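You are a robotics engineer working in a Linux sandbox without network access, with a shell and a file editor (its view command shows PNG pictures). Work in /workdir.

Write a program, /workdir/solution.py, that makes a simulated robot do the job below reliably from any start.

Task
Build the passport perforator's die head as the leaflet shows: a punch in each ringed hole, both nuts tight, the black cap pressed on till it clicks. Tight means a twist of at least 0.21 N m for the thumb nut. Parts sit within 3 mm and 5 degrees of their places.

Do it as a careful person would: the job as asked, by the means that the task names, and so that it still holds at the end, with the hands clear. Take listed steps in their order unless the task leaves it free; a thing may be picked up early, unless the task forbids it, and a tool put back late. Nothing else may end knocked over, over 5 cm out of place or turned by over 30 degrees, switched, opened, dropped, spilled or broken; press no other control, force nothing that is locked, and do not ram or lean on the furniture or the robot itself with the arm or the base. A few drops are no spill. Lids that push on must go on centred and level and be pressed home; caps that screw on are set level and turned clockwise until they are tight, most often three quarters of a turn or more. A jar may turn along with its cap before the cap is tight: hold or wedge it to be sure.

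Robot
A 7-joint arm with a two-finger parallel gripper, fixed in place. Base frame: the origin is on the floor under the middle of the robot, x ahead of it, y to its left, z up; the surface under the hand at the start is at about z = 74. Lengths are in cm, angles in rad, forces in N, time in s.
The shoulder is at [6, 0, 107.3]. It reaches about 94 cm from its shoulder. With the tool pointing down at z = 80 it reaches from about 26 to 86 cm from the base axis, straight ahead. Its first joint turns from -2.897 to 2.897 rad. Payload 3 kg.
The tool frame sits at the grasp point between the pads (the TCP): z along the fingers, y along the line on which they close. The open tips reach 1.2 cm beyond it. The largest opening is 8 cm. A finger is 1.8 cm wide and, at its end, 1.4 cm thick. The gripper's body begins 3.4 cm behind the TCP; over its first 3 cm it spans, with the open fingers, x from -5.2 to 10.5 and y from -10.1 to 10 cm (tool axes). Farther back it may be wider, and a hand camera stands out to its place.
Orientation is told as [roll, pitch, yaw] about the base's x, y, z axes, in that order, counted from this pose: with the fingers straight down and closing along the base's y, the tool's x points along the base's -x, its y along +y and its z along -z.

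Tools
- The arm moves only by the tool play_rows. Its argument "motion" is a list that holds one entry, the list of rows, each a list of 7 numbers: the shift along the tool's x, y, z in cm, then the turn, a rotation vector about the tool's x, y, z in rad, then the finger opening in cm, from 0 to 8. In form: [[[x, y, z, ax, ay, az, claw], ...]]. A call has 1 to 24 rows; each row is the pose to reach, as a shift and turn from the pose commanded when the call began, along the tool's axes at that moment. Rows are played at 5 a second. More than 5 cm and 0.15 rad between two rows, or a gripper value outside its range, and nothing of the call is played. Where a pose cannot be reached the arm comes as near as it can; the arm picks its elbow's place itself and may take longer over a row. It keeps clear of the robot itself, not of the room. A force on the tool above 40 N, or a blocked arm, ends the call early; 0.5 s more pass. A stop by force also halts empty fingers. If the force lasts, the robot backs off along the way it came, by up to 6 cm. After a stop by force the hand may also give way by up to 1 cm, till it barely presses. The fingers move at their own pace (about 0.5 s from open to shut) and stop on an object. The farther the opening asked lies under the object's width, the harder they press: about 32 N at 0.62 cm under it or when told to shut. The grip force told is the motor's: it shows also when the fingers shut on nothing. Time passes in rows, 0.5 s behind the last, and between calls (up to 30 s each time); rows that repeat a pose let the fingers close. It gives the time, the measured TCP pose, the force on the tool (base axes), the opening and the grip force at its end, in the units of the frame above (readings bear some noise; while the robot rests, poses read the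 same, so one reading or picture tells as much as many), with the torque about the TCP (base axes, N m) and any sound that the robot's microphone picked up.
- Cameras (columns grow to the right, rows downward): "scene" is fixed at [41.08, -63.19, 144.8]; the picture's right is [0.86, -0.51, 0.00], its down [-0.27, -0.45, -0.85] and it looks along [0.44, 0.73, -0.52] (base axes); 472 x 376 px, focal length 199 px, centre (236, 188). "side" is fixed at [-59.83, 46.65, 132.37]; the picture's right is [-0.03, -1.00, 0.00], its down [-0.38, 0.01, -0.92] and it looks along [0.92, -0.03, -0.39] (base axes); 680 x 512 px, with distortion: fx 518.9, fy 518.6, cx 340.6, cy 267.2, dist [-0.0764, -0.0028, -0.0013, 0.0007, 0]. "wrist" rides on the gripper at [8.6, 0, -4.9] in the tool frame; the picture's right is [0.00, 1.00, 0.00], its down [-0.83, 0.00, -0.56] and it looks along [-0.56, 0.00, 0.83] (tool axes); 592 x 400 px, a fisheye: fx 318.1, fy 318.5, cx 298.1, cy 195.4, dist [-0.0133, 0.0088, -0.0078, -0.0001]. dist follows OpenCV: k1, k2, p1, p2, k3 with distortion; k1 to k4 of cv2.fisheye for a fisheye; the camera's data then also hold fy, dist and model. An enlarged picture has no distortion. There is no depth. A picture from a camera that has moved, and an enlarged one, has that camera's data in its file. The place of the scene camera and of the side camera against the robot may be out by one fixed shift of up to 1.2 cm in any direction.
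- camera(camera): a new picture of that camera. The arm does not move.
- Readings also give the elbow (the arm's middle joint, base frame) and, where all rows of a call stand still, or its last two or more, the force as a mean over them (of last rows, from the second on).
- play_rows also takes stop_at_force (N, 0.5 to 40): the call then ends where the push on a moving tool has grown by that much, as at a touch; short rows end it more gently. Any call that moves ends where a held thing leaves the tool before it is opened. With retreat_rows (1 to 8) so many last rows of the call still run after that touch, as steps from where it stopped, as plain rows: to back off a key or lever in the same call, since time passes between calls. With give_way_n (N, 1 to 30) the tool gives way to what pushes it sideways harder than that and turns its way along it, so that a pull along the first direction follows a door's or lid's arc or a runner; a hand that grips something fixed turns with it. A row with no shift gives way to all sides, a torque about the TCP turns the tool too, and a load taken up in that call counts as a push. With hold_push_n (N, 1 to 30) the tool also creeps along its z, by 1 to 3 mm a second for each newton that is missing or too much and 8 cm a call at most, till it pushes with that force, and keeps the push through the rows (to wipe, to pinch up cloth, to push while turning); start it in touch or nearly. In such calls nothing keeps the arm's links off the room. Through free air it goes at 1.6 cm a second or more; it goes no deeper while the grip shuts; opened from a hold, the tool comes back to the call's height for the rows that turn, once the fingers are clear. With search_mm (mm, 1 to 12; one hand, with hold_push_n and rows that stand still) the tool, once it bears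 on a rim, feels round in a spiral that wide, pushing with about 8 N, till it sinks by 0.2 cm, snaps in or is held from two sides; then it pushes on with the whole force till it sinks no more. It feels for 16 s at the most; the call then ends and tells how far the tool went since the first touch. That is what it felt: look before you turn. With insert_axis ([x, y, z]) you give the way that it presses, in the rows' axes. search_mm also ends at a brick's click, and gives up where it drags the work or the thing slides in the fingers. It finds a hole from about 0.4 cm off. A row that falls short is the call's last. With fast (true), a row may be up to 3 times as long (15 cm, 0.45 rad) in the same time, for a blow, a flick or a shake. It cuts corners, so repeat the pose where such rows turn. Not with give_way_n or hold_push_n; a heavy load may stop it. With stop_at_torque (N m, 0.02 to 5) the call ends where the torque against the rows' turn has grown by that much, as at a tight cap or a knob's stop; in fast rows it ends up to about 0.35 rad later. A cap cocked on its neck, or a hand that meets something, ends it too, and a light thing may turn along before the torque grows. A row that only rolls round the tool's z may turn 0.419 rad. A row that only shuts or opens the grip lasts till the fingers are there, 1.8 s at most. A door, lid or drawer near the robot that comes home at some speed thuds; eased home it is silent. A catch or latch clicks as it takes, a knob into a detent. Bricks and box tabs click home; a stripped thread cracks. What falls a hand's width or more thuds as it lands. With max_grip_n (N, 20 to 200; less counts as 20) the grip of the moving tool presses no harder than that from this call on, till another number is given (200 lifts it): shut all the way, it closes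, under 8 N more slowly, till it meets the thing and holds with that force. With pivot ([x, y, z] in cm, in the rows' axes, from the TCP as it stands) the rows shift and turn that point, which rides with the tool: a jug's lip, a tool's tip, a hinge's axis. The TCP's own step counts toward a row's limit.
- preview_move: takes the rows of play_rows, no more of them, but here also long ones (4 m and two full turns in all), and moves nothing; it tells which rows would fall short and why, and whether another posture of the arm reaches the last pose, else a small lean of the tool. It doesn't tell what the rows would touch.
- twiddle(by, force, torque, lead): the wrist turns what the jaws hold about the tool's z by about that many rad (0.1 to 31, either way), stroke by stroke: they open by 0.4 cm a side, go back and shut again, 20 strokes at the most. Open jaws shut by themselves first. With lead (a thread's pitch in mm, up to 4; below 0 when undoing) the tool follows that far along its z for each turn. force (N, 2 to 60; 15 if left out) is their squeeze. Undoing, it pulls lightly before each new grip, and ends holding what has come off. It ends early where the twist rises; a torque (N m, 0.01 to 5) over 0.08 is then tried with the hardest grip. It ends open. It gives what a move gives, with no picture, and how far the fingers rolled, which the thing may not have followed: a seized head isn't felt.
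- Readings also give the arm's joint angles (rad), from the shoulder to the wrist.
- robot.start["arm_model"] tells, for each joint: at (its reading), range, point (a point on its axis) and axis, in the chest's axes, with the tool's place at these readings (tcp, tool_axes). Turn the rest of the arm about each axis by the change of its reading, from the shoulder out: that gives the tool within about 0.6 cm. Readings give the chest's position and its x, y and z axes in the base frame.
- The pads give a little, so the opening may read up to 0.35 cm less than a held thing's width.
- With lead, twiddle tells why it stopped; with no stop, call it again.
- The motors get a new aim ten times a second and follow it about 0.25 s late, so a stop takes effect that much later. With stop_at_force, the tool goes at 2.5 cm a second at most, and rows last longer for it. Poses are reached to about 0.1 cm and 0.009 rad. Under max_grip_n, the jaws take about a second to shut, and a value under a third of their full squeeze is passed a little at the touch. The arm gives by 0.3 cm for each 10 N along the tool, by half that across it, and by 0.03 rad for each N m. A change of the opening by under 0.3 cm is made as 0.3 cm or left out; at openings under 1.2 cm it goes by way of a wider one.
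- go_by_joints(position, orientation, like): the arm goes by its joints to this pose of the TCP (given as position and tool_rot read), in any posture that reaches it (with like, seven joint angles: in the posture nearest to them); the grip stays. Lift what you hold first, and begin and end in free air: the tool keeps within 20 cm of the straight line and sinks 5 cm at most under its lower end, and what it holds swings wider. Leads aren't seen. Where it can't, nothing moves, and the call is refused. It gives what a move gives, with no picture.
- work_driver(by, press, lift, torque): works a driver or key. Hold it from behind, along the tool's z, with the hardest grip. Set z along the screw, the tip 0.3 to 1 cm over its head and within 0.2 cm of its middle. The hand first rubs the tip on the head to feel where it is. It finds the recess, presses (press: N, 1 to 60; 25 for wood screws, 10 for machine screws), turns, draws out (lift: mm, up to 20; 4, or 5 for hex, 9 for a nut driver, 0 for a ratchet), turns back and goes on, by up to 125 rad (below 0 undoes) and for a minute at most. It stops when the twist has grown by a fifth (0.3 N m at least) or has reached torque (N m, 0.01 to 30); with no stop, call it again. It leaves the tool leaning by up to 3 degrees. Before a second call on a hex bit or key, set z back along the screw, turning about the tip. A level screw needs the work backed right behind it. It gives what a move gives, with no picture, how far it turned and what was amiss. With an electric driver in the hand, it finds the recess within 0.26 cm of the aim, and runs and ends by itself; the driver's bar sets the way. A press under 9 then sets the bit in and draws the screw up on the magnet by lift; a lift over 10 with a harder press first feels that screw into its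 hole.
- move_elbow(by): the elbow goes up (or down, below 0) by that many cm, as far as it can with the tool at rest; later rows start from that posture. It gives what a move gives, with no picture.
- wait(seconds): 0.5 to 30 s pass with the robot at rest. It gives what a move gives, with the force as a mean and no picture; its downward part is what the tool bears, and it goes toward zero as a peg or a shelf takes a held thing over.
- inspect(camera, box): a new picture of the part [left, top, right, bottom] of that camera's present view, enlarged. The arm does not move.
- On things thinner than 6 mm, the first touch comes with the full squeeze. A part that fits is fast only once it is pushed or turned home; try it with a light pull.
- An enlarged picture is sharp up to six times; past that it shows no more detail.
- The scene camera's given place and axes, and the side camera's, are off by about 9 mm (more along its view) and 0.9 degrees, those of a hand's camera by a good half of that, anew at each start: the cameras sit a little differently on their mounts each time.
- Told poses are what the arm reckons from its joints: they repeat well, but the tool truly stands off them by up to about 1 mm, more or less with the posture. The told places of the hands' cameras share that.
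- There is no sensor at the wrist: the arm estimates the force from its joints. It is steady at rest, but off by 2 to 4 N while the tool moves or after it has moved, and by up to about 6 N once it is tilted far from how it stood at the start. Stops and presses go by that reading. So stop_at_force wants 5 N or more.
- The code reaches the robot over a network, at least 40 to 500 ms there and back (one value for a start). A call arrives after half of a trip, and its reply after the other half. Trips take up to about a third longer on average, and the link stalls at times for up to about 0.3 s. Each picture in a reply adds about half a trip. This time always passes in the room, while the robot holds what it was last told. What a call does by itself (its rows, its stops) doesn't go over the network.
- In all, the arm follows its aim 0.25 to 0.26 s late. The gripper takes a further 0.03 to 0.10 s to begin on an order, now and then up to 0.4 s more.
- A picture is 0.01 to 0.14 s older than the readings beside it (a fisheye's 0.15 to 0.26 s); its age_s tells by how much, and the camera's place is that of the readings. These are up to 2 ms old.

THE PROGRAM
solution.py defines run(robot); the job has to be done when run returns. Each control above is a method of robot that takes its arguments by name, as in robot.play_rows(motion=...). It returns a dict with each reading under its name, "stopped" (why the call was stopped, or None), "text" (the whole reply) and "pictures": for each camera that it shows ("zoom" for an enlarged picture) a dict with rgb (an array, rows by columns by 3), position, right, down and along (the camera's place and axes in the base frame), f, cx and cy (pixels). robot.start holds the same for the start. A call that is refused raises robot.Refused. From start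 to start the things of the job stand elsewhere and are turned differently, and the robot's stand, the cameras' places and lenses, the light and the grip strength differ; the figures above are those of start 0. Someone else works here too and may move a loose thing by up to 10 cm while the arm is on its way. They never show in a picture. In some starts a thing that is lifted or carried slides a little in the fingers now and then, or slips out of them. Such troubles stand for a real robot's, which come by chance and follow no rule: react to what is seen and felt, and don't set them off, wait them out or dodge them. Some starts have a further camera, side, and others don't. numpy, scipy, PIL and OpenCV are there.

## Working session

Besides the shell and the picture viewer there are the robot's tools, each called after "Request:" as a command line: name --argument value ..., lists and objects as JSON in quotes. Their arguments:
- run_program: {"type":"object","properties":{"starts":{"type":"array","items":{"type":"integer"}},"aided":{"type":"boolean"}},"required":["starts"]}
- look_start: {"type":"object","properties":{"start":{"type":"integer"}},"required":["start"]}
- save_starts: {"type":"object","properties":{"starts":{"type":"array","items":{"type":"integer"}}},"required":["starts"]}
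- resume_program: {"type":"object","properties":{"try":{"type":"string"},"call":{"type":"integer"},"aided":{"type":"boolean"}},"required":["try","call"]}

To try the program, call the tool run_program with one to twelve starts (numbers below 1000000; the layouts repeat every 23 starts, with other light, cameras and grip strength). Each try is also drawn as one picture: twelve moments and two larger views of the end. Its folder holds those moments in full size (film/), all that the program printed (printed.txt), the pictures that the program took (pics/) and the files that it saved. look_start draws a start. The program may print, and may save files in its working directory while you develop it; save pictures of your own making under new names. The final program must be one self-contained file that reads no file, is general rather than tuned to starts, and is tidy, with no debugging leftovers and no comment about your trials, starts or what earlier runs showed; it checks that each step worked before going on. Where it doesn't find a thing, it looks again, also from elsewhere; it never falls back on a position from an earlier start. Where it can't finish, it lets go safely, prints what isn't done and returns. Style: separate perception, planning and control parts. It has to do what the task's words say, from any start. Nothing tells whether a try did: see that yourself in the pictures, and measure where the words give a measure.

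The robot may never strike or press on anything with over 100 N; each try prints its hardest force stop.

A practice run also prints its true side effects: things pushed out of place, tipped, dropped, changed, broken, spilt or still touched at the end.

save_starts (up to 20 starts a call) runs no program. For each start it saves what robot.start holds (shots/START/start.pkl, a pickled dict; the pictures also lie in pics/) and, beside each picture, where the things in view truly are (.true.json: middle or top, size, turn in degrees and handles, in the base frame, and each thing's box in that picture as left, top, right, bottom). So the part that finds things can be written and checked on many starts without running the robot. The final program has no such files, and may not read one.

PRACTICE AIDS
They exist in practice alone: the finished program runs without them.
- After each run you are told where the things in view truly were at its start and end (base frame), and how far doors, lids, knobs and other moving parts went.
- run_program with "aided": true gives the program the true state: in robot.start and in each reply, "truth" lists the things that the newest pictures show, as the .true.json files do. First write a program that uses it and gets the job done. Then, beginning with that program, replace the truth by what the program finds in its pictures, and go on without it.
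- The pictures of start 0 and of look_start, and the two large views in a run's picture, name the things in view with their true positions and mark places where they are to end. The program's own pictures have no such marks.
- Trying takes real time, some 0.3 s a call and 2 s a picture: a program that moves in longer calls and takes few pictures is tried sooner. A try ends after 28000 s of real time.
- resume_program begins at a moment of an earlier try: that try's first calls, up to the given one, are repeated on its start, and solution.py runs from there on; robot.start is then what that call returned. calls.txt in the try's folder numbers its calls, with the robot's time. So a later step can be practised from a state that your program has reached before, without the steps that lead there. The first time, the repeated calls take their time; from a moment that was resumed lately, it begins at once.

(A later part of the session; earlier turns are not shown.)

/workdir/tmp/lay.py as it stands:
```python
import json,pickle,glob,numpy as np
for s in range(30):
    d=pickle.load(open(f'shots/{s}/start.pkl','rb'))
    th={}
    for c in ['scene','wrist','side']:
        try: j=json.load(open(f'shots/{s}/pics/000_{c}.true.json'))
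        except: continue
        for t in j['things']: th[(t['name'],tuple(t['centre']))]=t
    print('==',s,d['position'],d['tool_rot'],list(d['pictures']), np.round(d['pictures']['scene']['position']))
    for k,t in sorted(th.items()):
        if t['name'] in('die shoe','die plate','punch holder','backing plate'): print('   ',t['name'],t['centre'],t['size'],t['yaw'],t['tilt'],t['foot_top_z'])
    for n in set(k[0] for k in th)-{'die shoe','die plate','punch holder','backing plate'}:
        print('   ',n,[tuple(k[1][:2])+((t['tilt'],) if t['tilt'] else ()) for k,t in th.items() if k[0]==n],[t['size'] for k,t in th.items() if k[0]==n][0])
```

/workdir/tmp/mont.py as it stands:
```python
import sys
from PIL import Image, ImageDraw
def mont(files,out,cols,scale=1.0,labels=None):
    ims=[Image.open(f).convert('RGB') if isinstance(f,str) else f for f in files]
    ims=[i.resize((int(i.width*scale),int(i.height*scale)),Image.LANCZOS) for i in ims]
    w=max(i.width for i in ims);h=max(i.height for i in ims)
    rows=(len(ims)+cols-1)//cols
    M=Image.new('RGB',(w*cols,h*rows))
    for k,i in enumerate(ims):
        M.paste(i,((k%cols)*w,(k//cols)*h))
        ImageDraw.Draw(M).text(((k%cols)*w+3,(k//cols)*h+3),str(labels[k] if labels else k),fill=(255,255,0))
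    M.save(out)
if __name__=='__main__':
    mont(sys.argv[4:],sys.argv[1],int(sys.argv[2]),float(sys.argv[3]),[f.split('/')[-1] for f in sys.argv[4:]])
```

View /workdir/tmp/a.png

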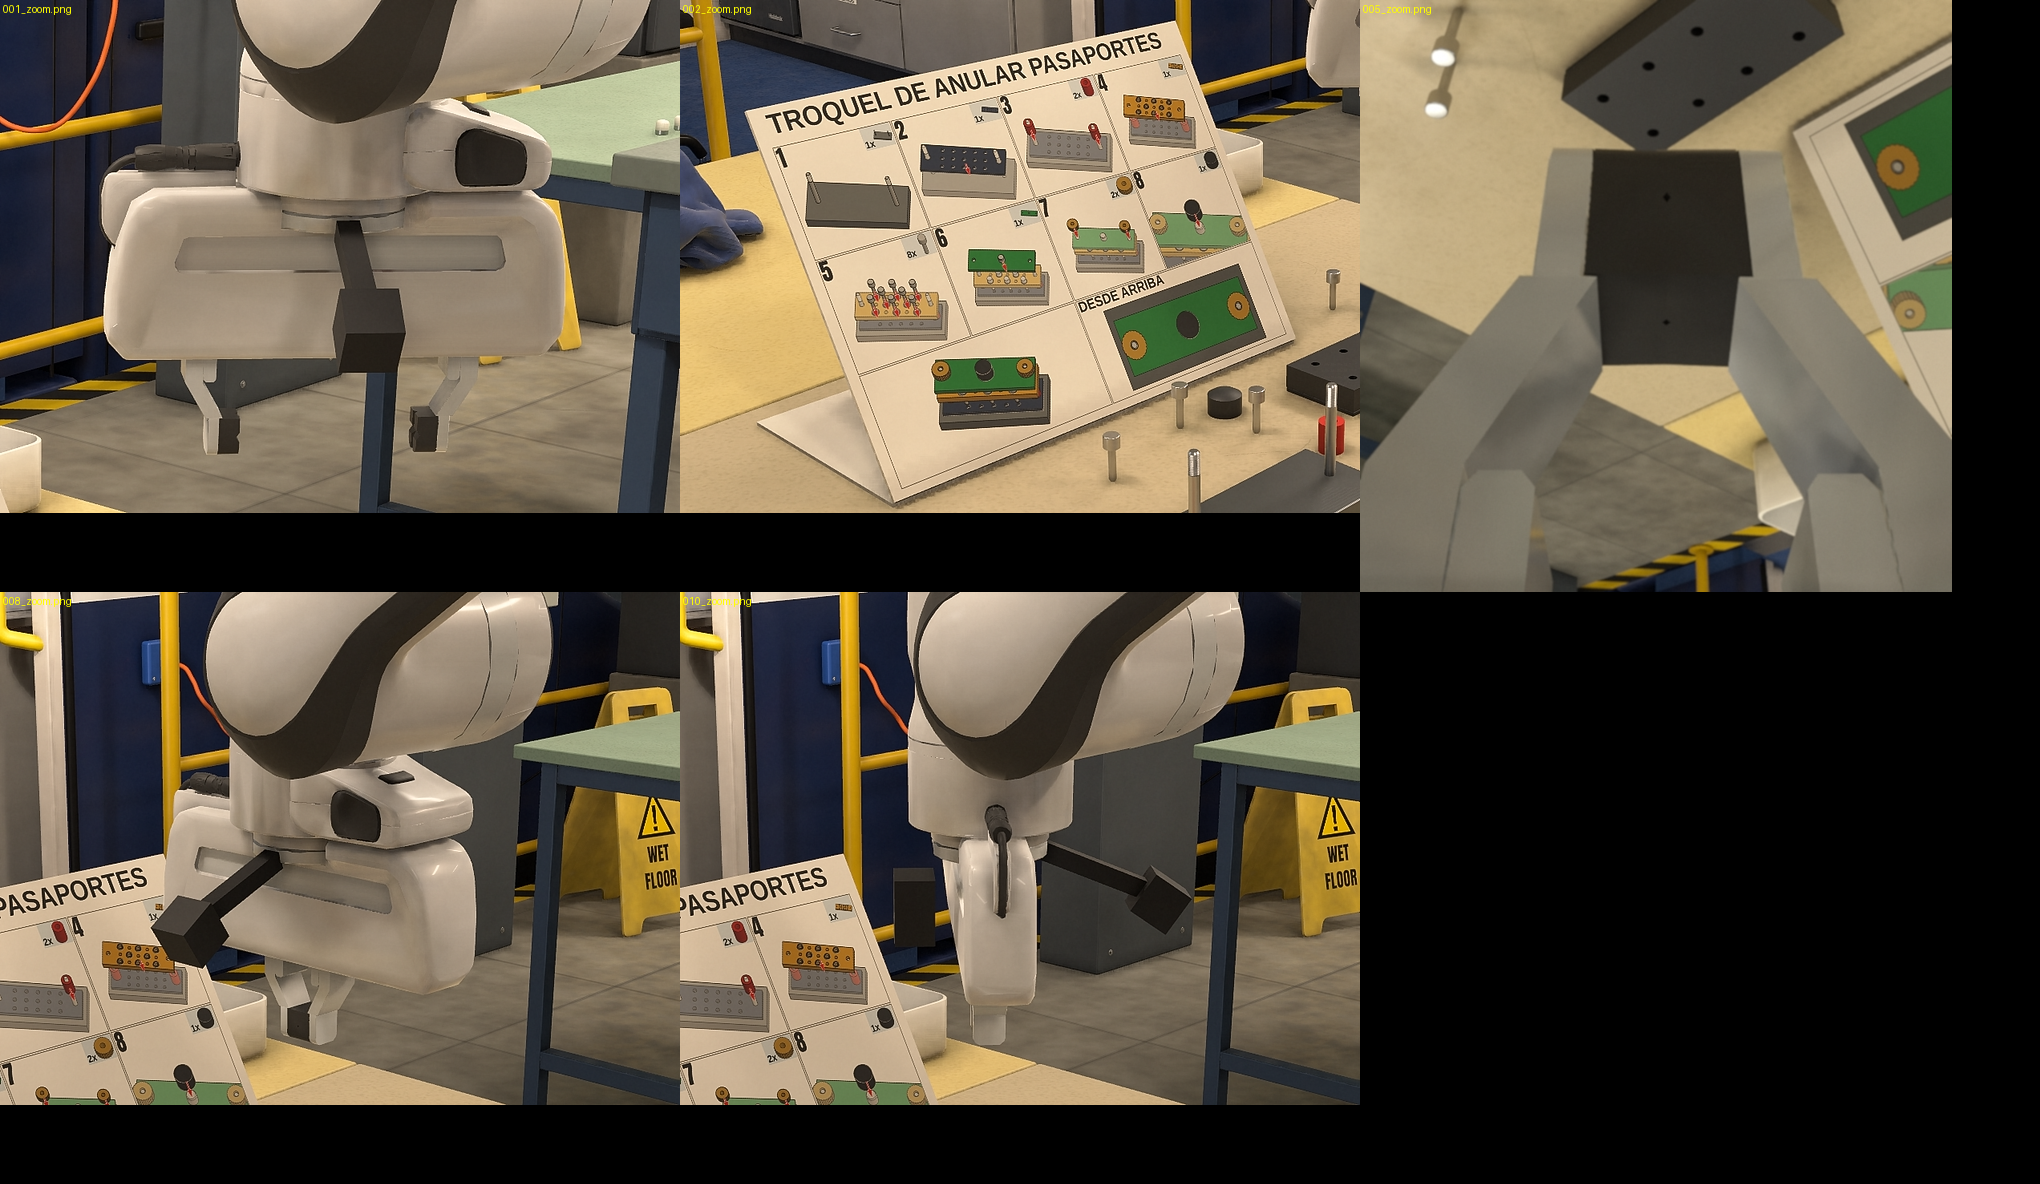

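```bash
cd /workdir; mkdir -p dev
cat > dev/xlib.py <<'E'
import numpy as np, time, pickle, cv2
from scipy.spatial.transform import Rotation as Rot
from scipy.optimize import least_squares
R0=np.diag([-1.,1,-1])
def rot(rpy): return Rot.from_euler('xyz',rpy).as_matrix()@R0
def rpy(R): return Rot.from_matrix(R@R0).as_euler('xyz')
def Rz(a): return Rot.from_rotvec([0,0,a]).as_matrix()
def Ry(a): return Rot.from_rotvec([0,a,0]).as_matrix()
def toolR(yaw,pitch=0): return Rz(yaw)@Ry(pitch)@R0   # pitch<0: fingers lean away from the camera side
CAM=np.array([8.6,0,-4.9])
class Kin:
    def __init__(s,start):
        m=start['arm_model']; s.at=np.array(m['at']); s.rng=np.array(m['range'])
        s.pt=np.array(m['point'])+start['chest position']; s.ax=np.array(m['axis']); s.ax/=np.linalg.norm(s.ax,axis=1)[:,None]
        s.p=np.array(m['tcp'])+start['chest position']; s.R=Rot.from_matrix(np.array(m['tool_axes']).T).as_matrix()
    def fk(s,q):
        R=np.eye(3); t=np.zeros(3); A=[];P=[]
        Rs=Rot.from_rotvec(s.ax*(q-s.at)[:,None]).as_matrix()
        for i in range(7):
            A.append(R@s.ax[i]); P.append(R@s.pt[i]+t)
            t=t+R@(s.pt[i]-Rs[i]@s.pt[i]); R=R@Rs[i]
        p=R@s.p+t; A=np.array(A);P=np.array(P)
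        return p,R@s.R,np.vstack([np.cross(A,p-P).T/30,A.T])
    def ik(s,p,R):
        az=np.arctan2(p[1],p[0]-6); yaw=np.arctan2(-R[0,1],R[1,1])
        q7=(az-yaw+0.785+np.pi)%(2*np.pi)-np.pi-0.785
        ref=np.array([az,0.4,0,1.7,0,1.0,q7]); q=ref.copy()
        for it in range(80):
            pp,RR,J=s.fk(q); e=np.r_[(p-pp)/30,Rot.from_matrix(R@RR.T).as_rotvec()]
            if np.linalg.norm(e)<1e-4: return q
            W=np.diag([1,1,.1,1,1,1,1]); dq=W@J.T@np.linalg.solve(J@W@J.T+1e-4*np.eye(6),e)
            dq*=min(1,0.3/np.abs(dq).max()); q=np.clip(q+dq,s.rng[:,0],s.rng[:,1]); q[3]=max(q[3],0.47)
        return None
class Arm:
    def __init__(s,robot):
        s.r=robot; s.kin=Kin(robot.start); s.upd(robot.start); s.claw=s.gap; s.shots=[]; s.truth=robot.start.get('truth')
    def upd(s,r):
        if 'position' in r:
            s.p=np.array(r['position']); s.R=rot(r['tool_rot']); s.gap=r['finger_gap']; s.last=r; s.q=np.array(r['joint angles'])
        if 'truth' in r: s.truth=r['truth']
        return r
    def joints(s,p,R):
        q=s.kin.ik(np.array(p,float),R)
        kw={} if q is None else dict(like=[float(x) for x in q])
        return s.upd(s.r.go_by_joints(position=[float(x) for x in p],orientation=[float(x) for x in rpy(R)],**kw))
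    def line(s,p,R=None,claw=None,step=3.,hold=0,**kw):
        if R is None: R=s.R
        if claw is not None: s.claw=claw
        d=s.R.T@(np.array(p)-s.p); w=Rot.from_matrix(s.R.T@R).as_rotvec()
        n=max(1,int(np.ceil(max(np.linalg.norm(d)/step,np.linalg.norm(w)/0.14))))
        if n>24-hold:
            f=(23.5-hold)/n; r=s.line(s.p+s.R@d*f,s.R@Rot.from_rotvec(w*f).as_matrix(),step=step,**kw)
            return r if r['stopped'] else s.line(p,R,step=step,hold=hold,**kw)
        rows=[[*map(float,d*k/n),*map(float,w*k/n),float(s.claw)] for k in list(range(1,n+1))+[n]*hold]
        return s.upd(s.r.play_rows(motion=[rows],**kw))
    def fine(s,p,R):
        for i in range(3):
            r=s.line(p,R)
            if np.linalg.norm(s.p-p)<0.025: break
        return r
    def grip(s,claw,n=3,**kw):
        s.claw=claw; return s.upd(s.r.play_rows(motion=[[[0,0,0,0,0,0,float(claw)]]*n],**kw))
    def snap(s,tag=''):
        r=s.upd(s.r.camera(camera='wrist')); return s.keep(r['pictures']['wrist'],tag)
    def keep(s,pic,tag):
        pic=dict(pic); pic.update(tag=tag,p=s.p,R=s.R,gap=s.gap,q=s.q,truth=s.truth); s.shots.append(pic); return pic
    def zoom(s,target,radius,tag=''):
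        w=s.r.start['pictures']['wrist']
        Rc=np.array([[0,1,0],[-.8268,0,-.5625],[-.5625,0,.8268]])
        v=Rc@(s.R.T@(np.array(target)-s.p)-CAM); th=np.arccos(v[2]/np.linalg.norm(v)); u=v[:2]/max(1e-9,np.linalg.norm(v[:2]))*th*w['f']+[w['cx'],w['cy']]
        h=radius/np.linalg.norm(v)*w['f']
        box=[int(max(0,u[0]-h)),int(max(0,u[1]-h)),int(min(592,u[0]+h)),int(min(400,u[1]+h))]
        r=s.upd(s.r.inspect(camera='wrist',box=box)); pic=s.keep(r['pictures']['zoom'],tag); pic['box']=box; return pic
    def view(s,target,dist,yaw,elev):
        "camera looks at target along its axis; elev = angle of view from vertical"
        R=toolR(yaw,np.arctan2(.5625,.8268)-elev); along=R@np.array([-.5625,0,.8268])
        return s.joints(np.array(target)-along*dist-R@CAM,R)
    def save(s,name='shots.pkl'): pickle.dump(s.shots,open(name,'wb'))
def things(t,name): return [x for x in t if x['name']==name]
def brief(r):
    return ' | '.join(l for l in r['text'].split('\n') if not l.startswith(('chest','elbow','joint')))
E
cat > solution.py <<'E'
import sys; sys.path.insert(0,'/workdir/dev')
from xlib import *
def run(robot):
    a=Arm(robot); T=a.truth
    try:
        for name,rad,dist in [('punch holder',10,24),('die plate',10,24),('die shoe',12,30)]:
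            t=things(T,name)[0]; c=np.array(t['centre']); az=np.arctan2(c[1],c[0]-6)
            for dy,el in [(0,0.2),(-1.2,0.6),(1.2,0.6),(2.6,0.3),(0,0.9)]:
                try: a.view(c,dist,az+dy,el)
                except robot.Refused as e: print(name,dy,e); continue
                a.zoom(c,rad,name)
                if name=='die shoe' and el>0.5:
                    u=np.array([np.cos(np.radians(t['yaw'])),np.sin(np.radians(t['yaw'])),0])
                    for sg in(-1,1): a.zoom(c+sg*7*u+[0,0,1],4.5,'post')
        for name,c in [('punch',[49.4,25.3,75.9]),('spring',[28.5,50.4,75.2]),('nut',[59.2,23.8,74.7]),('cap',[59.5,44,75])]:
            c=np.array(c); az=np.arctan2(c[1],c[0]-6)
            for dy,el in [(0,0.2),(-1.0,0.6),(1.0,0.6),(0,0.9)]:
                try: a.view(c,22 if el<0.8 else 24,az+dy,el)
                except robot.Refused as e: print(name,dy,e); continue
                a.zoom(c,3.5,name)
        c=np.array(things(T,'backing plate')[0]['centre']); az=np.arctan2(c[1],c[0]-6)
        a.joints([35,45,105],toolR(az))
        for dy,el in [(0,0.5),(-0.6,0.7),(0.6,0.7),(0,0.9)]:
            try: a.view(c,26,az+dy,el)
            except robot.Refused as e: print(name,dy,e); continue
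            a.zoom(c,10,'backing'); a.zoom(c,4,'shank')
    finally: a.save()
E
```

```text
(no output)
```

Request:
run_program --starts '[0]' --aided true

```text
start 0: the program ran to its end; ended at 126 s after 79 calls; force stops 0; side effects: none; picture: runs/005_start0/film.png
truly, at the start (base frame, cm): die shoe middle [41.6, 42.2, 78.5], turned 136.0 degrees; die plate middle [33.6, 30.8, 74.3], turned -66.0 degrees; punch holder middle [18.3, 58.4, 75.5], turned 86.0 degrees; backing plate middle [25.2, 81.6, 75.9], turned -8.0 degrees; die punch middle [65.2, 18.5, 75.9], turned 161.0 degrees; die punch middle [49.4, 53.2, 75.9], turned -46.0 degrees; die punch middle [58.1, 48.2, 75.9], turned 131.0 degrees; die punch middle [69.1, 17.6, 75.9], turned 11.0 degrees; die punch middle [49.4, 25.3, 75.9], turned 96.0 degrees; die punch middle [46.3, 18.9, 75.9], turned 146.0 degrees; die punch middle [82.4, 34.1, 75.9], turned 5.0 degrees; die punch middle [57.0, 42.2, 75.9], turned -122.0 degrees; urethane spring middle [28.5, 50.4, 75.2], turned -178.0 degrees; urethane spring middle [53.9, 36.6, 75.2], turned 28.0 degrees; thumb nut middle [80.7, 28.9, 74.7], turned -3.0 degrees; thumb nut middle [59.2, 23.8, 74.7], turned 130.0 degrees
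truly, at the end (base frame, cm): die shoe middle [41.6, 42.2, 78.5], turned 136.0 degrees; die plate middle [33.6, 30.8, 74.3], turned -66.0 degrees; punch holder middle [18.3, 58.4, 75.5], turned 86.0 degrees; backing plate middle [25.2, 81.6, 75.9], turned -8.0 degrees; die punch middle [65.2, 18.5, 75.9], turned 161.0 degrees; die punch middle [49.4, 53.2, 75.9], turned -46.0 degrees; die punch middle [58.1, 48.2, 75.9], turned 131.0 degrees; die punch middle [69.1, 17.6, 75.9], turned 11.0 degrees; die punch middle [49.4, 25.3, 75.9], turned 96.0 degrees; die punch middle [46.3, 18.9, 75.9], turned 146.0 degrees; die punch middle [82.4, 34.1, 75.9], turned 5.0 degrees; die punch middle [57.0, 42.2, 75.9], turned -122.0 degrees; urethane spring middle [28.5, 50.4, 75.2], turned -178.0 degrees; urethane spring middle [53.9, 36.6, 75.2], turned 28.0 degrees; thumb nut middle [80.7, 28.9, 74.7], turned -3.0 degrees; thumb nut middle [59.2, 23.8, 74.7], turned 130.0 degrees
cap 0 it found no way there; nothing moved
```

```bash
cd /workdir/tmp; python3 -c "
from mont import *
import pickle
S=pickle.load(open('../runs/005_start0/shots.pkl','rb'))
print([(i,s['tag'],round(s['f'])) for i,s in enumerate(S)])
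def m(idx,out,cols,sc=1): mont([Image.fromarray(S[i]['rgb']) for i in idx],out,cols,sc,[f'{i} {S[i][\"tag\"]}' for i in idx])
m([0,1,5,6,10,11,12,13,18],'a.png',3)
m([i for i,s in enumerate(S) if s['tag'] in('punch','spring','nut','cap','shank')],'b.png',5,0.6)
"
```

```text
[(0, 'punch holder', 624), (1, 'punch holder', 620), (2, 'punch holder', 621), (3, 'punch holder', 623), (4, 'punch holder', 624), (5, 'die plate', 623), (6, 'die plate', 624), (7, 'die plate', 621), (8, 'die plate', 626), (9, 'die plate', 621), (10, 'die shoe', 655), (11, 'die shoe', 657), (12, 'post', 2097), (13, 'post', 1585), (14, 'die shoe', 658), (15, 'post', 1587), (16, 'post', 2093), (17, 'die shoe', 658), (18, 'die shoe', 656), (19, 'post', 1808), (20, 'post', 1869), (21, 'punch', 1833), (22, 'punch', 1830), (23, 'punch', 1815), (24, 'punch', 1996), (25, 'spring', 1833), (26, 'spring', 1813), (27, 'spring', 1833), (28, 'spring', 1993), (29, 'nut', 1813), (30, 'nut', 1813), (31, 'nut', 1833), (32, 'nut', 1993), (33, 'cap', 1833), (34, 'cap', 1830), (35, 'cap', 1833), (36, 'cap', 1993), (37, 'backing', 688), (38, 'shank', 1890), (39, 'backing', 688), (40, 'shank', 1890), (41, 'backing', 689), (42, 'shank', 1888)]
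```

View /workdir/tmp/a.png

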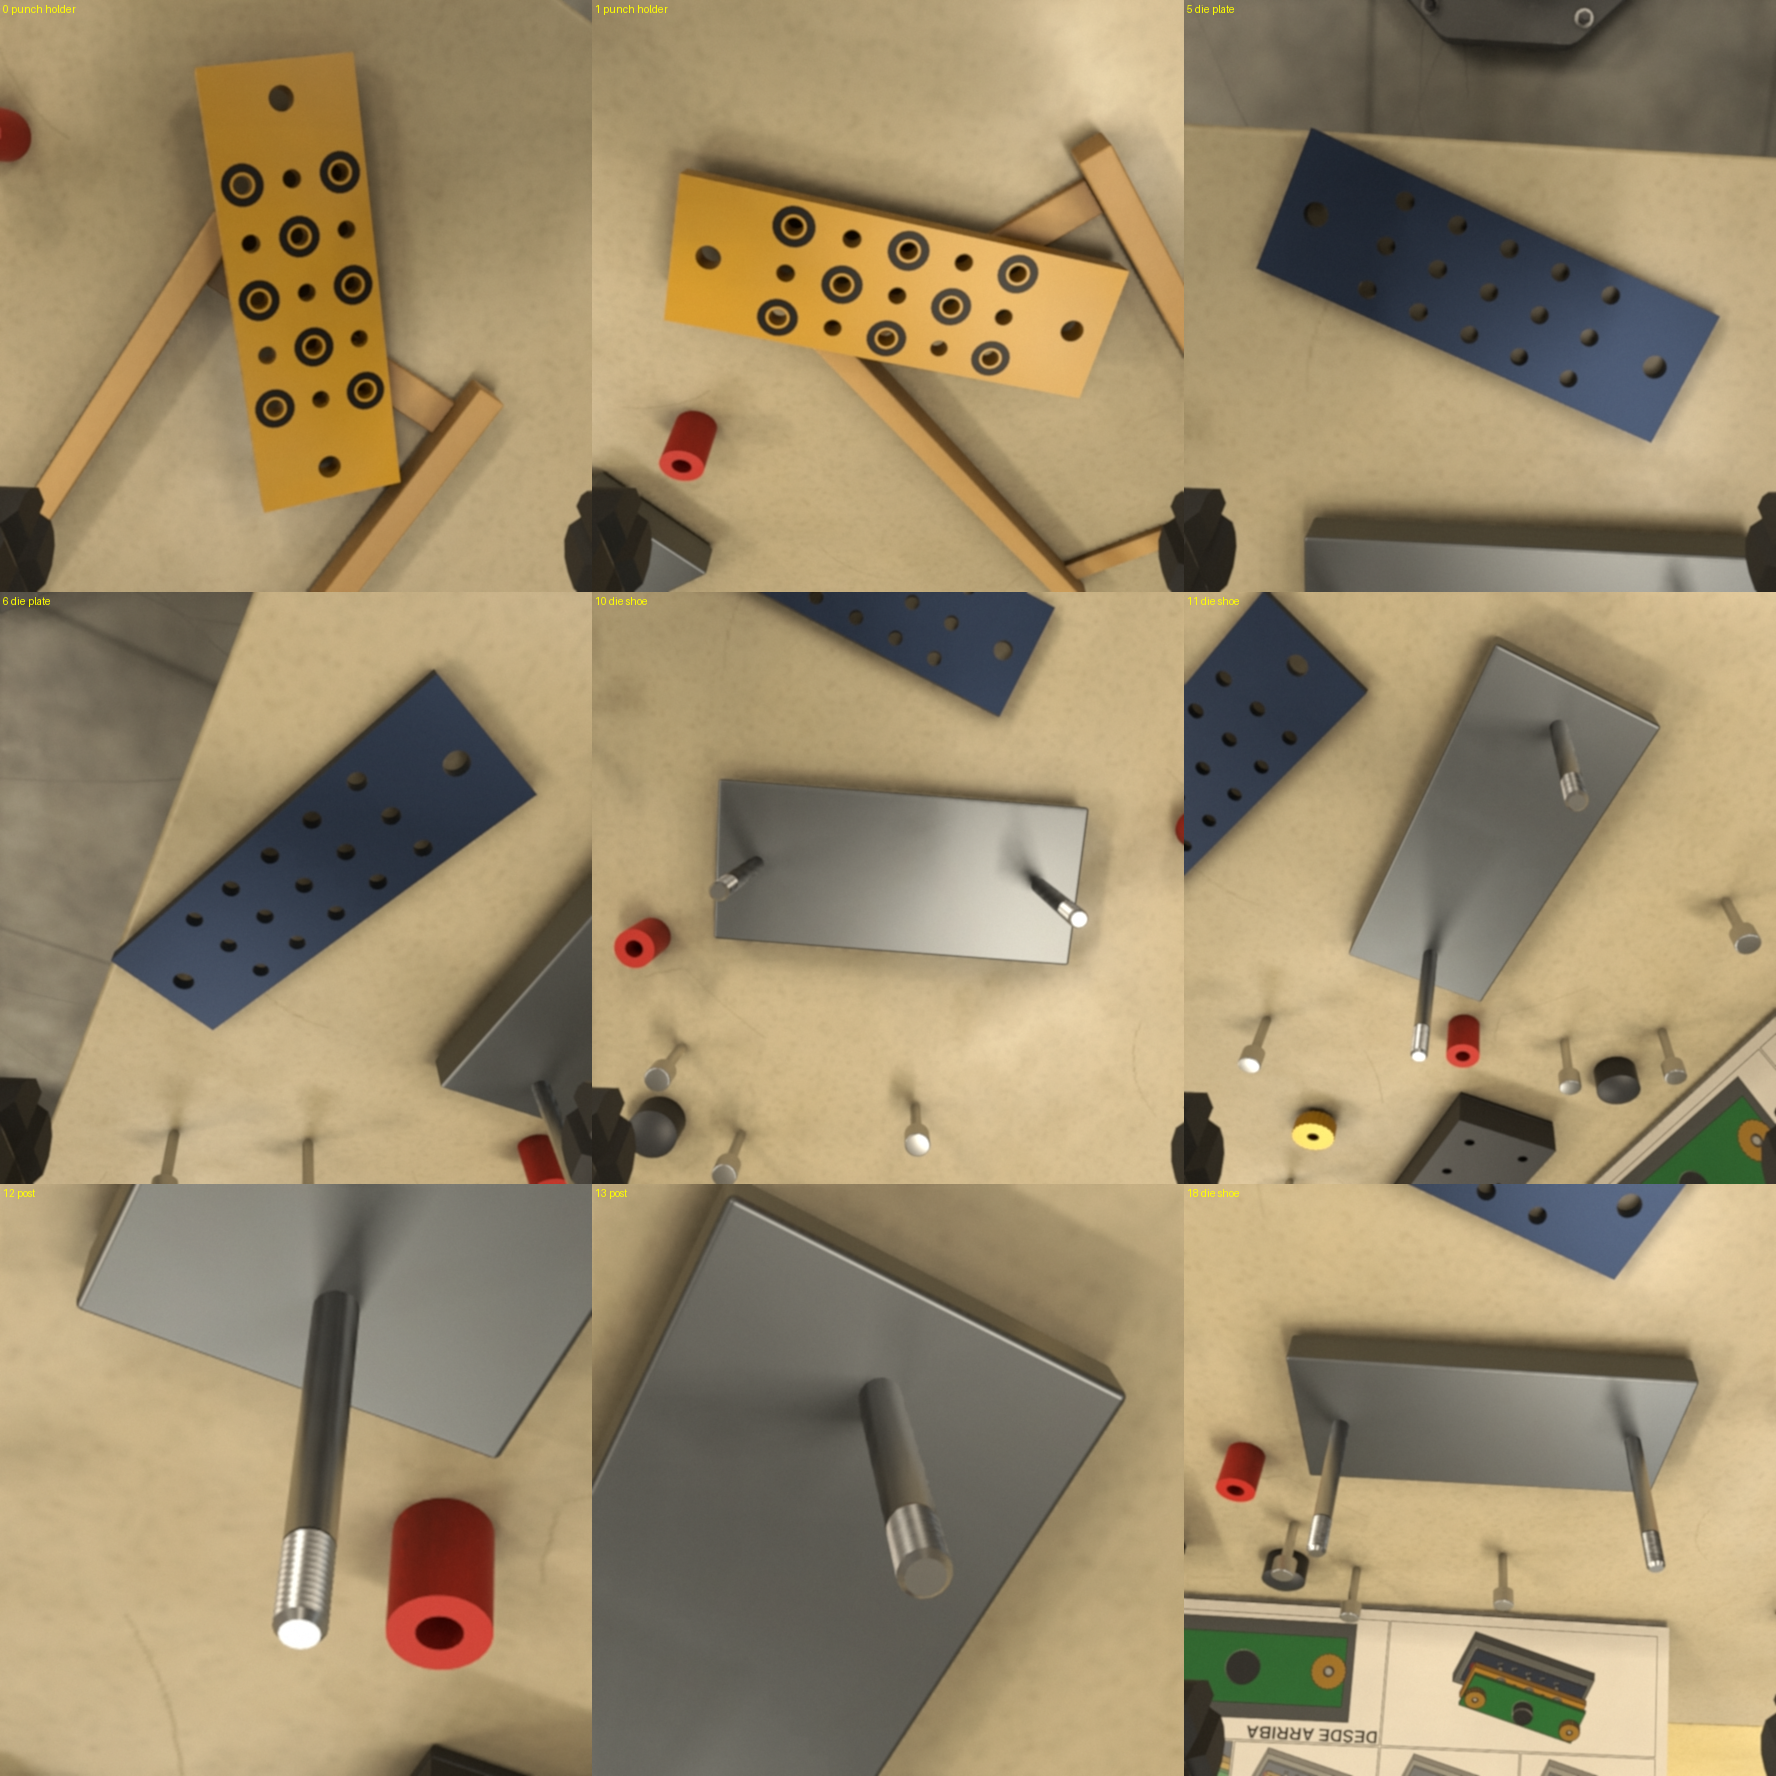

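View /workdir/tmp/b.png

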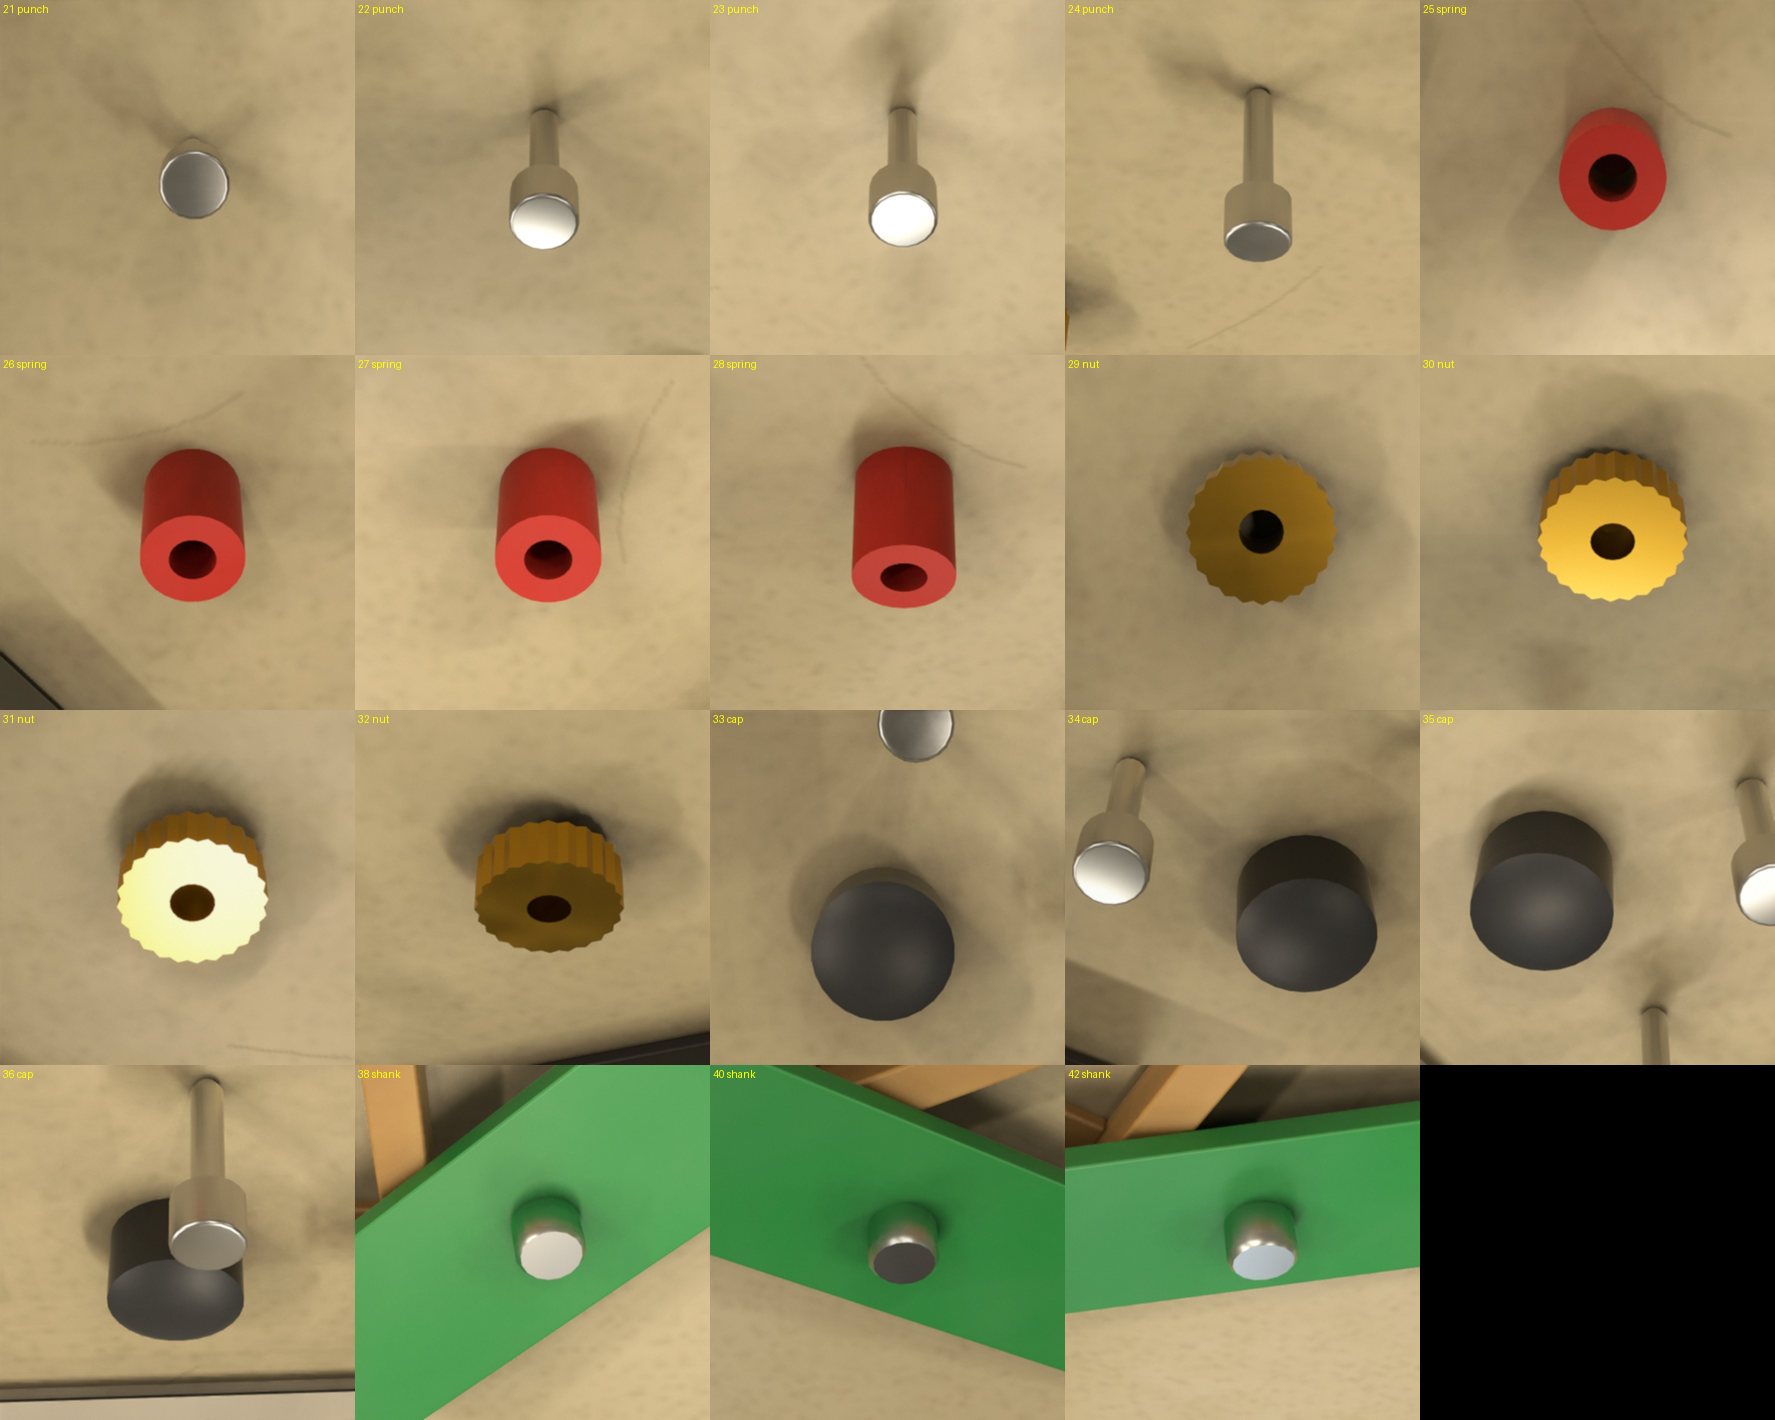

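```bash
cd /workdir; cat > tmp/t1.py <<'E'
import sys; sys.path.insert(0,'/workdir/dev')
from xlib import *
np.set_printoptions(precision=4,suppress=True,linewidth=200)
for s in range(0,30,2):
    d=pickle.load(open(f'shots/{s}/start.pkl','rb')); w=d['pictures']['wrist']; R=rot(d['tool_rot'])
    print(s,R.T@(w['position']-d['position']),R.T@w['right'],R.T@w['along'],w['f'],w['fy'],w['cx'],w['cy'],w['dist'],w['rgb'].shape, d['chest position'])
S=pickle.load(open('runs/005_start0/shots.pkl','rb'))
for w in S[:22]:
    R=w['R']; print(R.T@(w['position']-w['p']),R.T@w['right'],R.T@w['along'],w['age_s'],w['q'])
E
python3 tmp/t1.py; ls -la --time-style=full-iso runs/005_start0/ runs/005_start0/pics | sed -n '1,16p;$p'
```

```text
0 [ 8.62 -0.02 -4.8 ] [0.0016 1.     0.0001] [-0.5625  0.0008  0.8268] 318.1 318.5 298.1 195.4 [-0.0133  0.0088 -0.0078 -0.0001] (400, 592, 3) [-0.01, 0.01, 107.3]
2 [ 8.56 -0.05 -4.87] [-0.0003  1.      0.0011] [-0.5624 -0.0011  0.8269] 318.1 318.5 298.1 195.4 [-0.0133  0.0088 -0.0078 -0.0001] (400, 592, 3) [-0.02, -0.0, 107.3]
4 [ 8.58  0.01 -4.79] [-0.0003  1.     -0.0003] [-0.5618  0.0001  0.8274] 318.1 318.5 298.1 195.4 [-0.0133  0.0088 -0.0078 -0.0001] (400, 592, 3) [-0.01, -0.01, 107.31]
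6 [ 8.6    -0.0392 -4.8099] [-0.0001  1.     -0.0009] [-0.5624  0.0006  0.8269] 318.1 318.5 298.1 195.4 [-0.0133  0.0088 -0.0078 -0.0001] (400, 592, 3) [-0.0, -0.0, 107.29]
8 [ 8.63 -0.02 -4.84] [-0.0003  1.     -0.0003] [-0.5626  0.0001  0.8267] 318.1 318.5 298.1 195.4 [-0.0133  0.0088 -0.0078 -0.0001] (400, 592, 3) [-0.01, -0.0, 107.28]
10 [ 8.6246 -0.0266 -4.8041] [0.0016 1.     0.0004] [-0.5613  0.0006  0.8275] 318.1 318.5 298.1 195.4 [-0.0133  0.0088 -0.0078 -0.0001] (400, 592, 3) [0.01, 0.0, 107.29]
12 [ 8.6109 -0.0593 -4.8271] [ 0.0001  1.     -0.001 ] [-0.5623  0.0008  0.8269] 318.1 318.5 298.1 195.4 [-0.0133  0.0088 -0.0078 -0.0001] (400, 592, 3) [-0.0, 0.01, 107.28]
14 [ 8.58    0.0497 -4.8299] [0.0007 1.     0.0012] [-0.5624 -0.0007  0.8268] 318.1 318.5 298.1 195.4 [-0.0133  0.0088 -0.0078 -0.0001] (400, 592, 3) [-0.01, -0.0, 107.31]
16 [ 8.6   0.01 -4.84] [ 0.0016  1.     -0.0002] [-0.5619  0.0012  0.8272] 318.1 318.5 298.1 195.4 [-0.0133  0.0088 -0.0078 -0.0001] (400, 592, 3) [-0.0, 0.01, 107.29]
18 [ 8.61 -0.02 -4.81] [-0.0006  1.     -0.0008] [-0.5622  0.0003  0.827 ] 318.1 318.5 298.1 195.4 [-0.0133  0.0088 -0.0078 -0.0001] (400, 592, 3) [0.0, -0.01, 107.29]
20 [ 8.5803 -0.02   -4.8772] [-0.0004  1.      0.0005] [-0.5612 -0.0006  0.8275] 318.1 318.5 298.1 195.4 [-0.0133  0.0088 -0.0078 -0.0001] (400, 592, 3) [-0.01, 0.01, 107.31]
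22 [ 8.6044 -0.0427 -4.8144] [-0.0001  1.     -0.0008] [-0.5622  0.0005  0.827 ] 318.1 318.5 298.1 195.4 [-0.0133  0.0088 -0.0078 -0.0001] (400, 592, 3) [0.01, -0.01, 107.28]
24 [ 8.6    -0.0304 -4.8101] [-0.0002  1.     -0.0004] [-0.5627  0.0001  0.8267] 318.1 318.5 298.1 195.4 [-0.0133  0.0088 -0.0078 -0.0001] (400, 592, 3) [0.01, 0.02, 107.31]
26 [ 8.5852 -0.01   -4.8186] [0.     1.     0.0013] [-0.5623 -0.0011  0.8269] 318.1 318.5 298.1 195.4 [-0.0133  0.0088 -0.0078 -0.0001] (400, 592, 3) [0.0, -0.01, 107.3]
28 [ 8.6199  0.0472 -4.8   ] [0.0002 1.     0.001 ] [-0.5634 -0.0007  0.8262] 318.1 318.5 298.1 195.4 [-0.0133  0.0088 -0.0078 -0.0001] (400, 592, 3) [-0.01, 0.0, 107.3]
[ 8.5822  0.0021 -4.7815] [-0.0023  1.     -0.0021] [-0.5622  0.0003  0.827 ] 0.211 [ 1.339  0.6    0.033  1.574 -0.023  1.367  0.012]
[ 8.5887 -0.0516 -4.8147] [0.0033 1.     0.0011] [-0.5625  0.0009  0.8269] 0.227 [ 1.429  0.321  0.012  2.107 -0.01   0.709  1.285]
[ 8.6124  0.0039 -4.8545] [0.0008 1.     0.001 ] [-0.5616 -0.0004  0.8274] 0.231 [ 1.239  0.325  0.044  2.1   -0.014  0.721 -1.272]
[ 8.545   0.0274 -4.8306] [-0.0011  1.     -0.0008] [-0.5628 -0.      0.8266] 0.234 [ 1.328  0.291  0.033  2.208 -0.407  0.41  -2.255]
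[ 8.6478 -0.0106 -4.8413] [0.0022 1.     0.0009] [-0.5626  0.0005  0.8268] 0.228 [ 1.381  0.152 -0.014  2.576  0.024  0.112 -0.019]
[ 8.5513  0.02   -4.8206] [0.0012 1.     0.0015] [-0.5627 -0.0007  0.8266] 0.234 [ 0.85   0.129 -0.01   2.346  0.002  1.061  0.002]
[ 8.5739 -0.0372 -4.8028] [0.0019 1.     0.0004] [-0.5628  0.0008  0.8266] 0.234 [ 0.899 -0.094  0.061  2.73  -0.002  0.508  1.323]
[ 8.6256  0.0112 -4.8559] [0.0011 0.9999 0.0005] [-0.5628  0.0002  0.8267] 0.22 [ 0.798 -0.093 -0.079  2.728 -0.003  0.51  -1.311]
[ 8.5415  0.0139 -4.8042] [ 0.0028  1.     -0.0005] [-0.562   0.0019  0.8272] 0.234 [ 0.805 -0.103 -0.023  2.793 -0.634  0.236 -2.058]
[ 8.6516 -0.0026 -4.831 ] [0.0012 1.     0.0007] [-0.5623  0.0002  0.8269] 0.222 [-0.012 -0.384  1.241  2.971  1.539  0.239 -1.084]
[ 8.5461 -0.0778 -4.801 ] [ 0.0014  0.9999 -0.0008] [-0.563   0.0015  0.8265] 0.213 [ 0.85   0.323  0.023  1.772 -0.003  1.447  0.007]
[ 8.5712 -0.0448 -4.8028] [ 0.002   1.     -0.0001] [-0.5628  0.0012  0.8266] 0.236 [ 1.     0.049  0.019  2.248 -0.009  0.845  1.356]
[ 8.5585 -0.051  -4.7928] [0.0023 1.     0.0003] [-0.5626  0.001   0.8266] 0.209 [ 1.     0.049  0.019  2.248 -0.009  0.845  1.356]
[ 8.5585 -0.051  -4.7928] [0.0024 1.     0.0003] [-0.5626  0.0011  0.8266] 0.235 [ 1.     0.049  0.019  2.248 -0.009  0.845  1.356]
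[ 8.577   0.0195 -4.8057] [-0.0001  1.     -0.0006] [-0.5624  0.0003  0.8268] 0.218 [ 0.738  0.049 -0.017  2.248  0.007  0.846 -1.353]
[ 8.577   0.0195 -4.8057] [-0.0002  0.9999 -0.0006] [-0.5624  0.0003  0.8269] 0.221 [ 0.738  0.049 -0.017  2.248  0.007  0.846 -1.353]
[ 8.577   0.0195 -4.8057] [-0.0002  0.9999 -0.0006] [-0.5624  0.0003  0.8268] 0.207 [ 0.738  0.049 -0.017  2.248  0.007  0.846 -1.353]
[ 8.5608  0.0411 -4.7982] [-0.0018  1.     -0.0006] [-0.5626 -0.0005  0.8267] 0.21 [ 0.771  0.056  0.099  2.274 -0.291  0.578 -2.377]
[ 8.6413 -0.0161 -4.8497] [ 0.0028  1.     -0.0004] [-0.5619  0.0019  0.8273] 0.211 [ 0.857 -0.286  0.016  2.854  0.012  0.272 -0.005]
[ 8.6443 -0.0161 -4.8401] [ 0.0032  1.     -0.0004] [-0.5616  0.0021  0.8274] 0.214 [ 0.857 -0.286  0.016  2.854  0.012  0.272 -0.005]
[ 8.6443 -0.0161 -4.8401] [ 0.0032  1.     -0.0004] [-0.5615  0.0021  0.8274] 0.216 [ 0.857 -0.286  0.016  2.854  0.012  0.272 -0.005]
[ 8.5896 -0.001  -4.7891] [0.0014 1.     0.0015] [-0.5631 -0.0004  0.8263] 0.216 [ 0.52   0.368  0.007  1.998 -0.002  1.175  0.002]
runs/005_start0/:
total 45664
drwxr-xr-x 4 agent agent     4096 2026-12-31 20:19:45.623025252 +0000 .
drwxr-xr-x 5 agent agent     4096 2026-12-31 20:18:00.259020215 +0000 ..
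-rw-r--r-- 1 agent agent     1584 1970-01-01 00:00:00.000000000 +0000 calls.txt
drwxr-xr-x 2 agent agent     4096 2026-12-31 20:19:45.611025251 +0000 film
-rw-r--r-- 1 agent agent  1394432 1970-01-01 00:00:00.000000000 +0000 film.png
drwxr-xr-x 2 agent agent     4096 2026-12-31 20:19:38.962167406 +0000 pics
-rw-r--r-- 1 agent agent       43 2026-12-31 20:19:28.448703140 +0000 printed.txt
-rw-r--r-- 1 agent agent 45334002 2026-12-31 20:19:39.003024935 +0000 shots.pkl
-rw-r--r-- 1 agent agent     1519 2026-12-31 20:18:00.265529337 +0000 solution.py

runs/005_start0/pics:
total 15896
drwxr-xr-x 2 agent agent   4096 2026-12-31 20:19:38.962167406 +0000 .
drwxr-xr-x 4 agent agent   4096 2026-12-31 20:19:45.623025252 +0000 ..
-rw-r--r-- 1 agent agent 333062 1970-01-01 00:00:00.000000000 +0000 098_zoom.png
```

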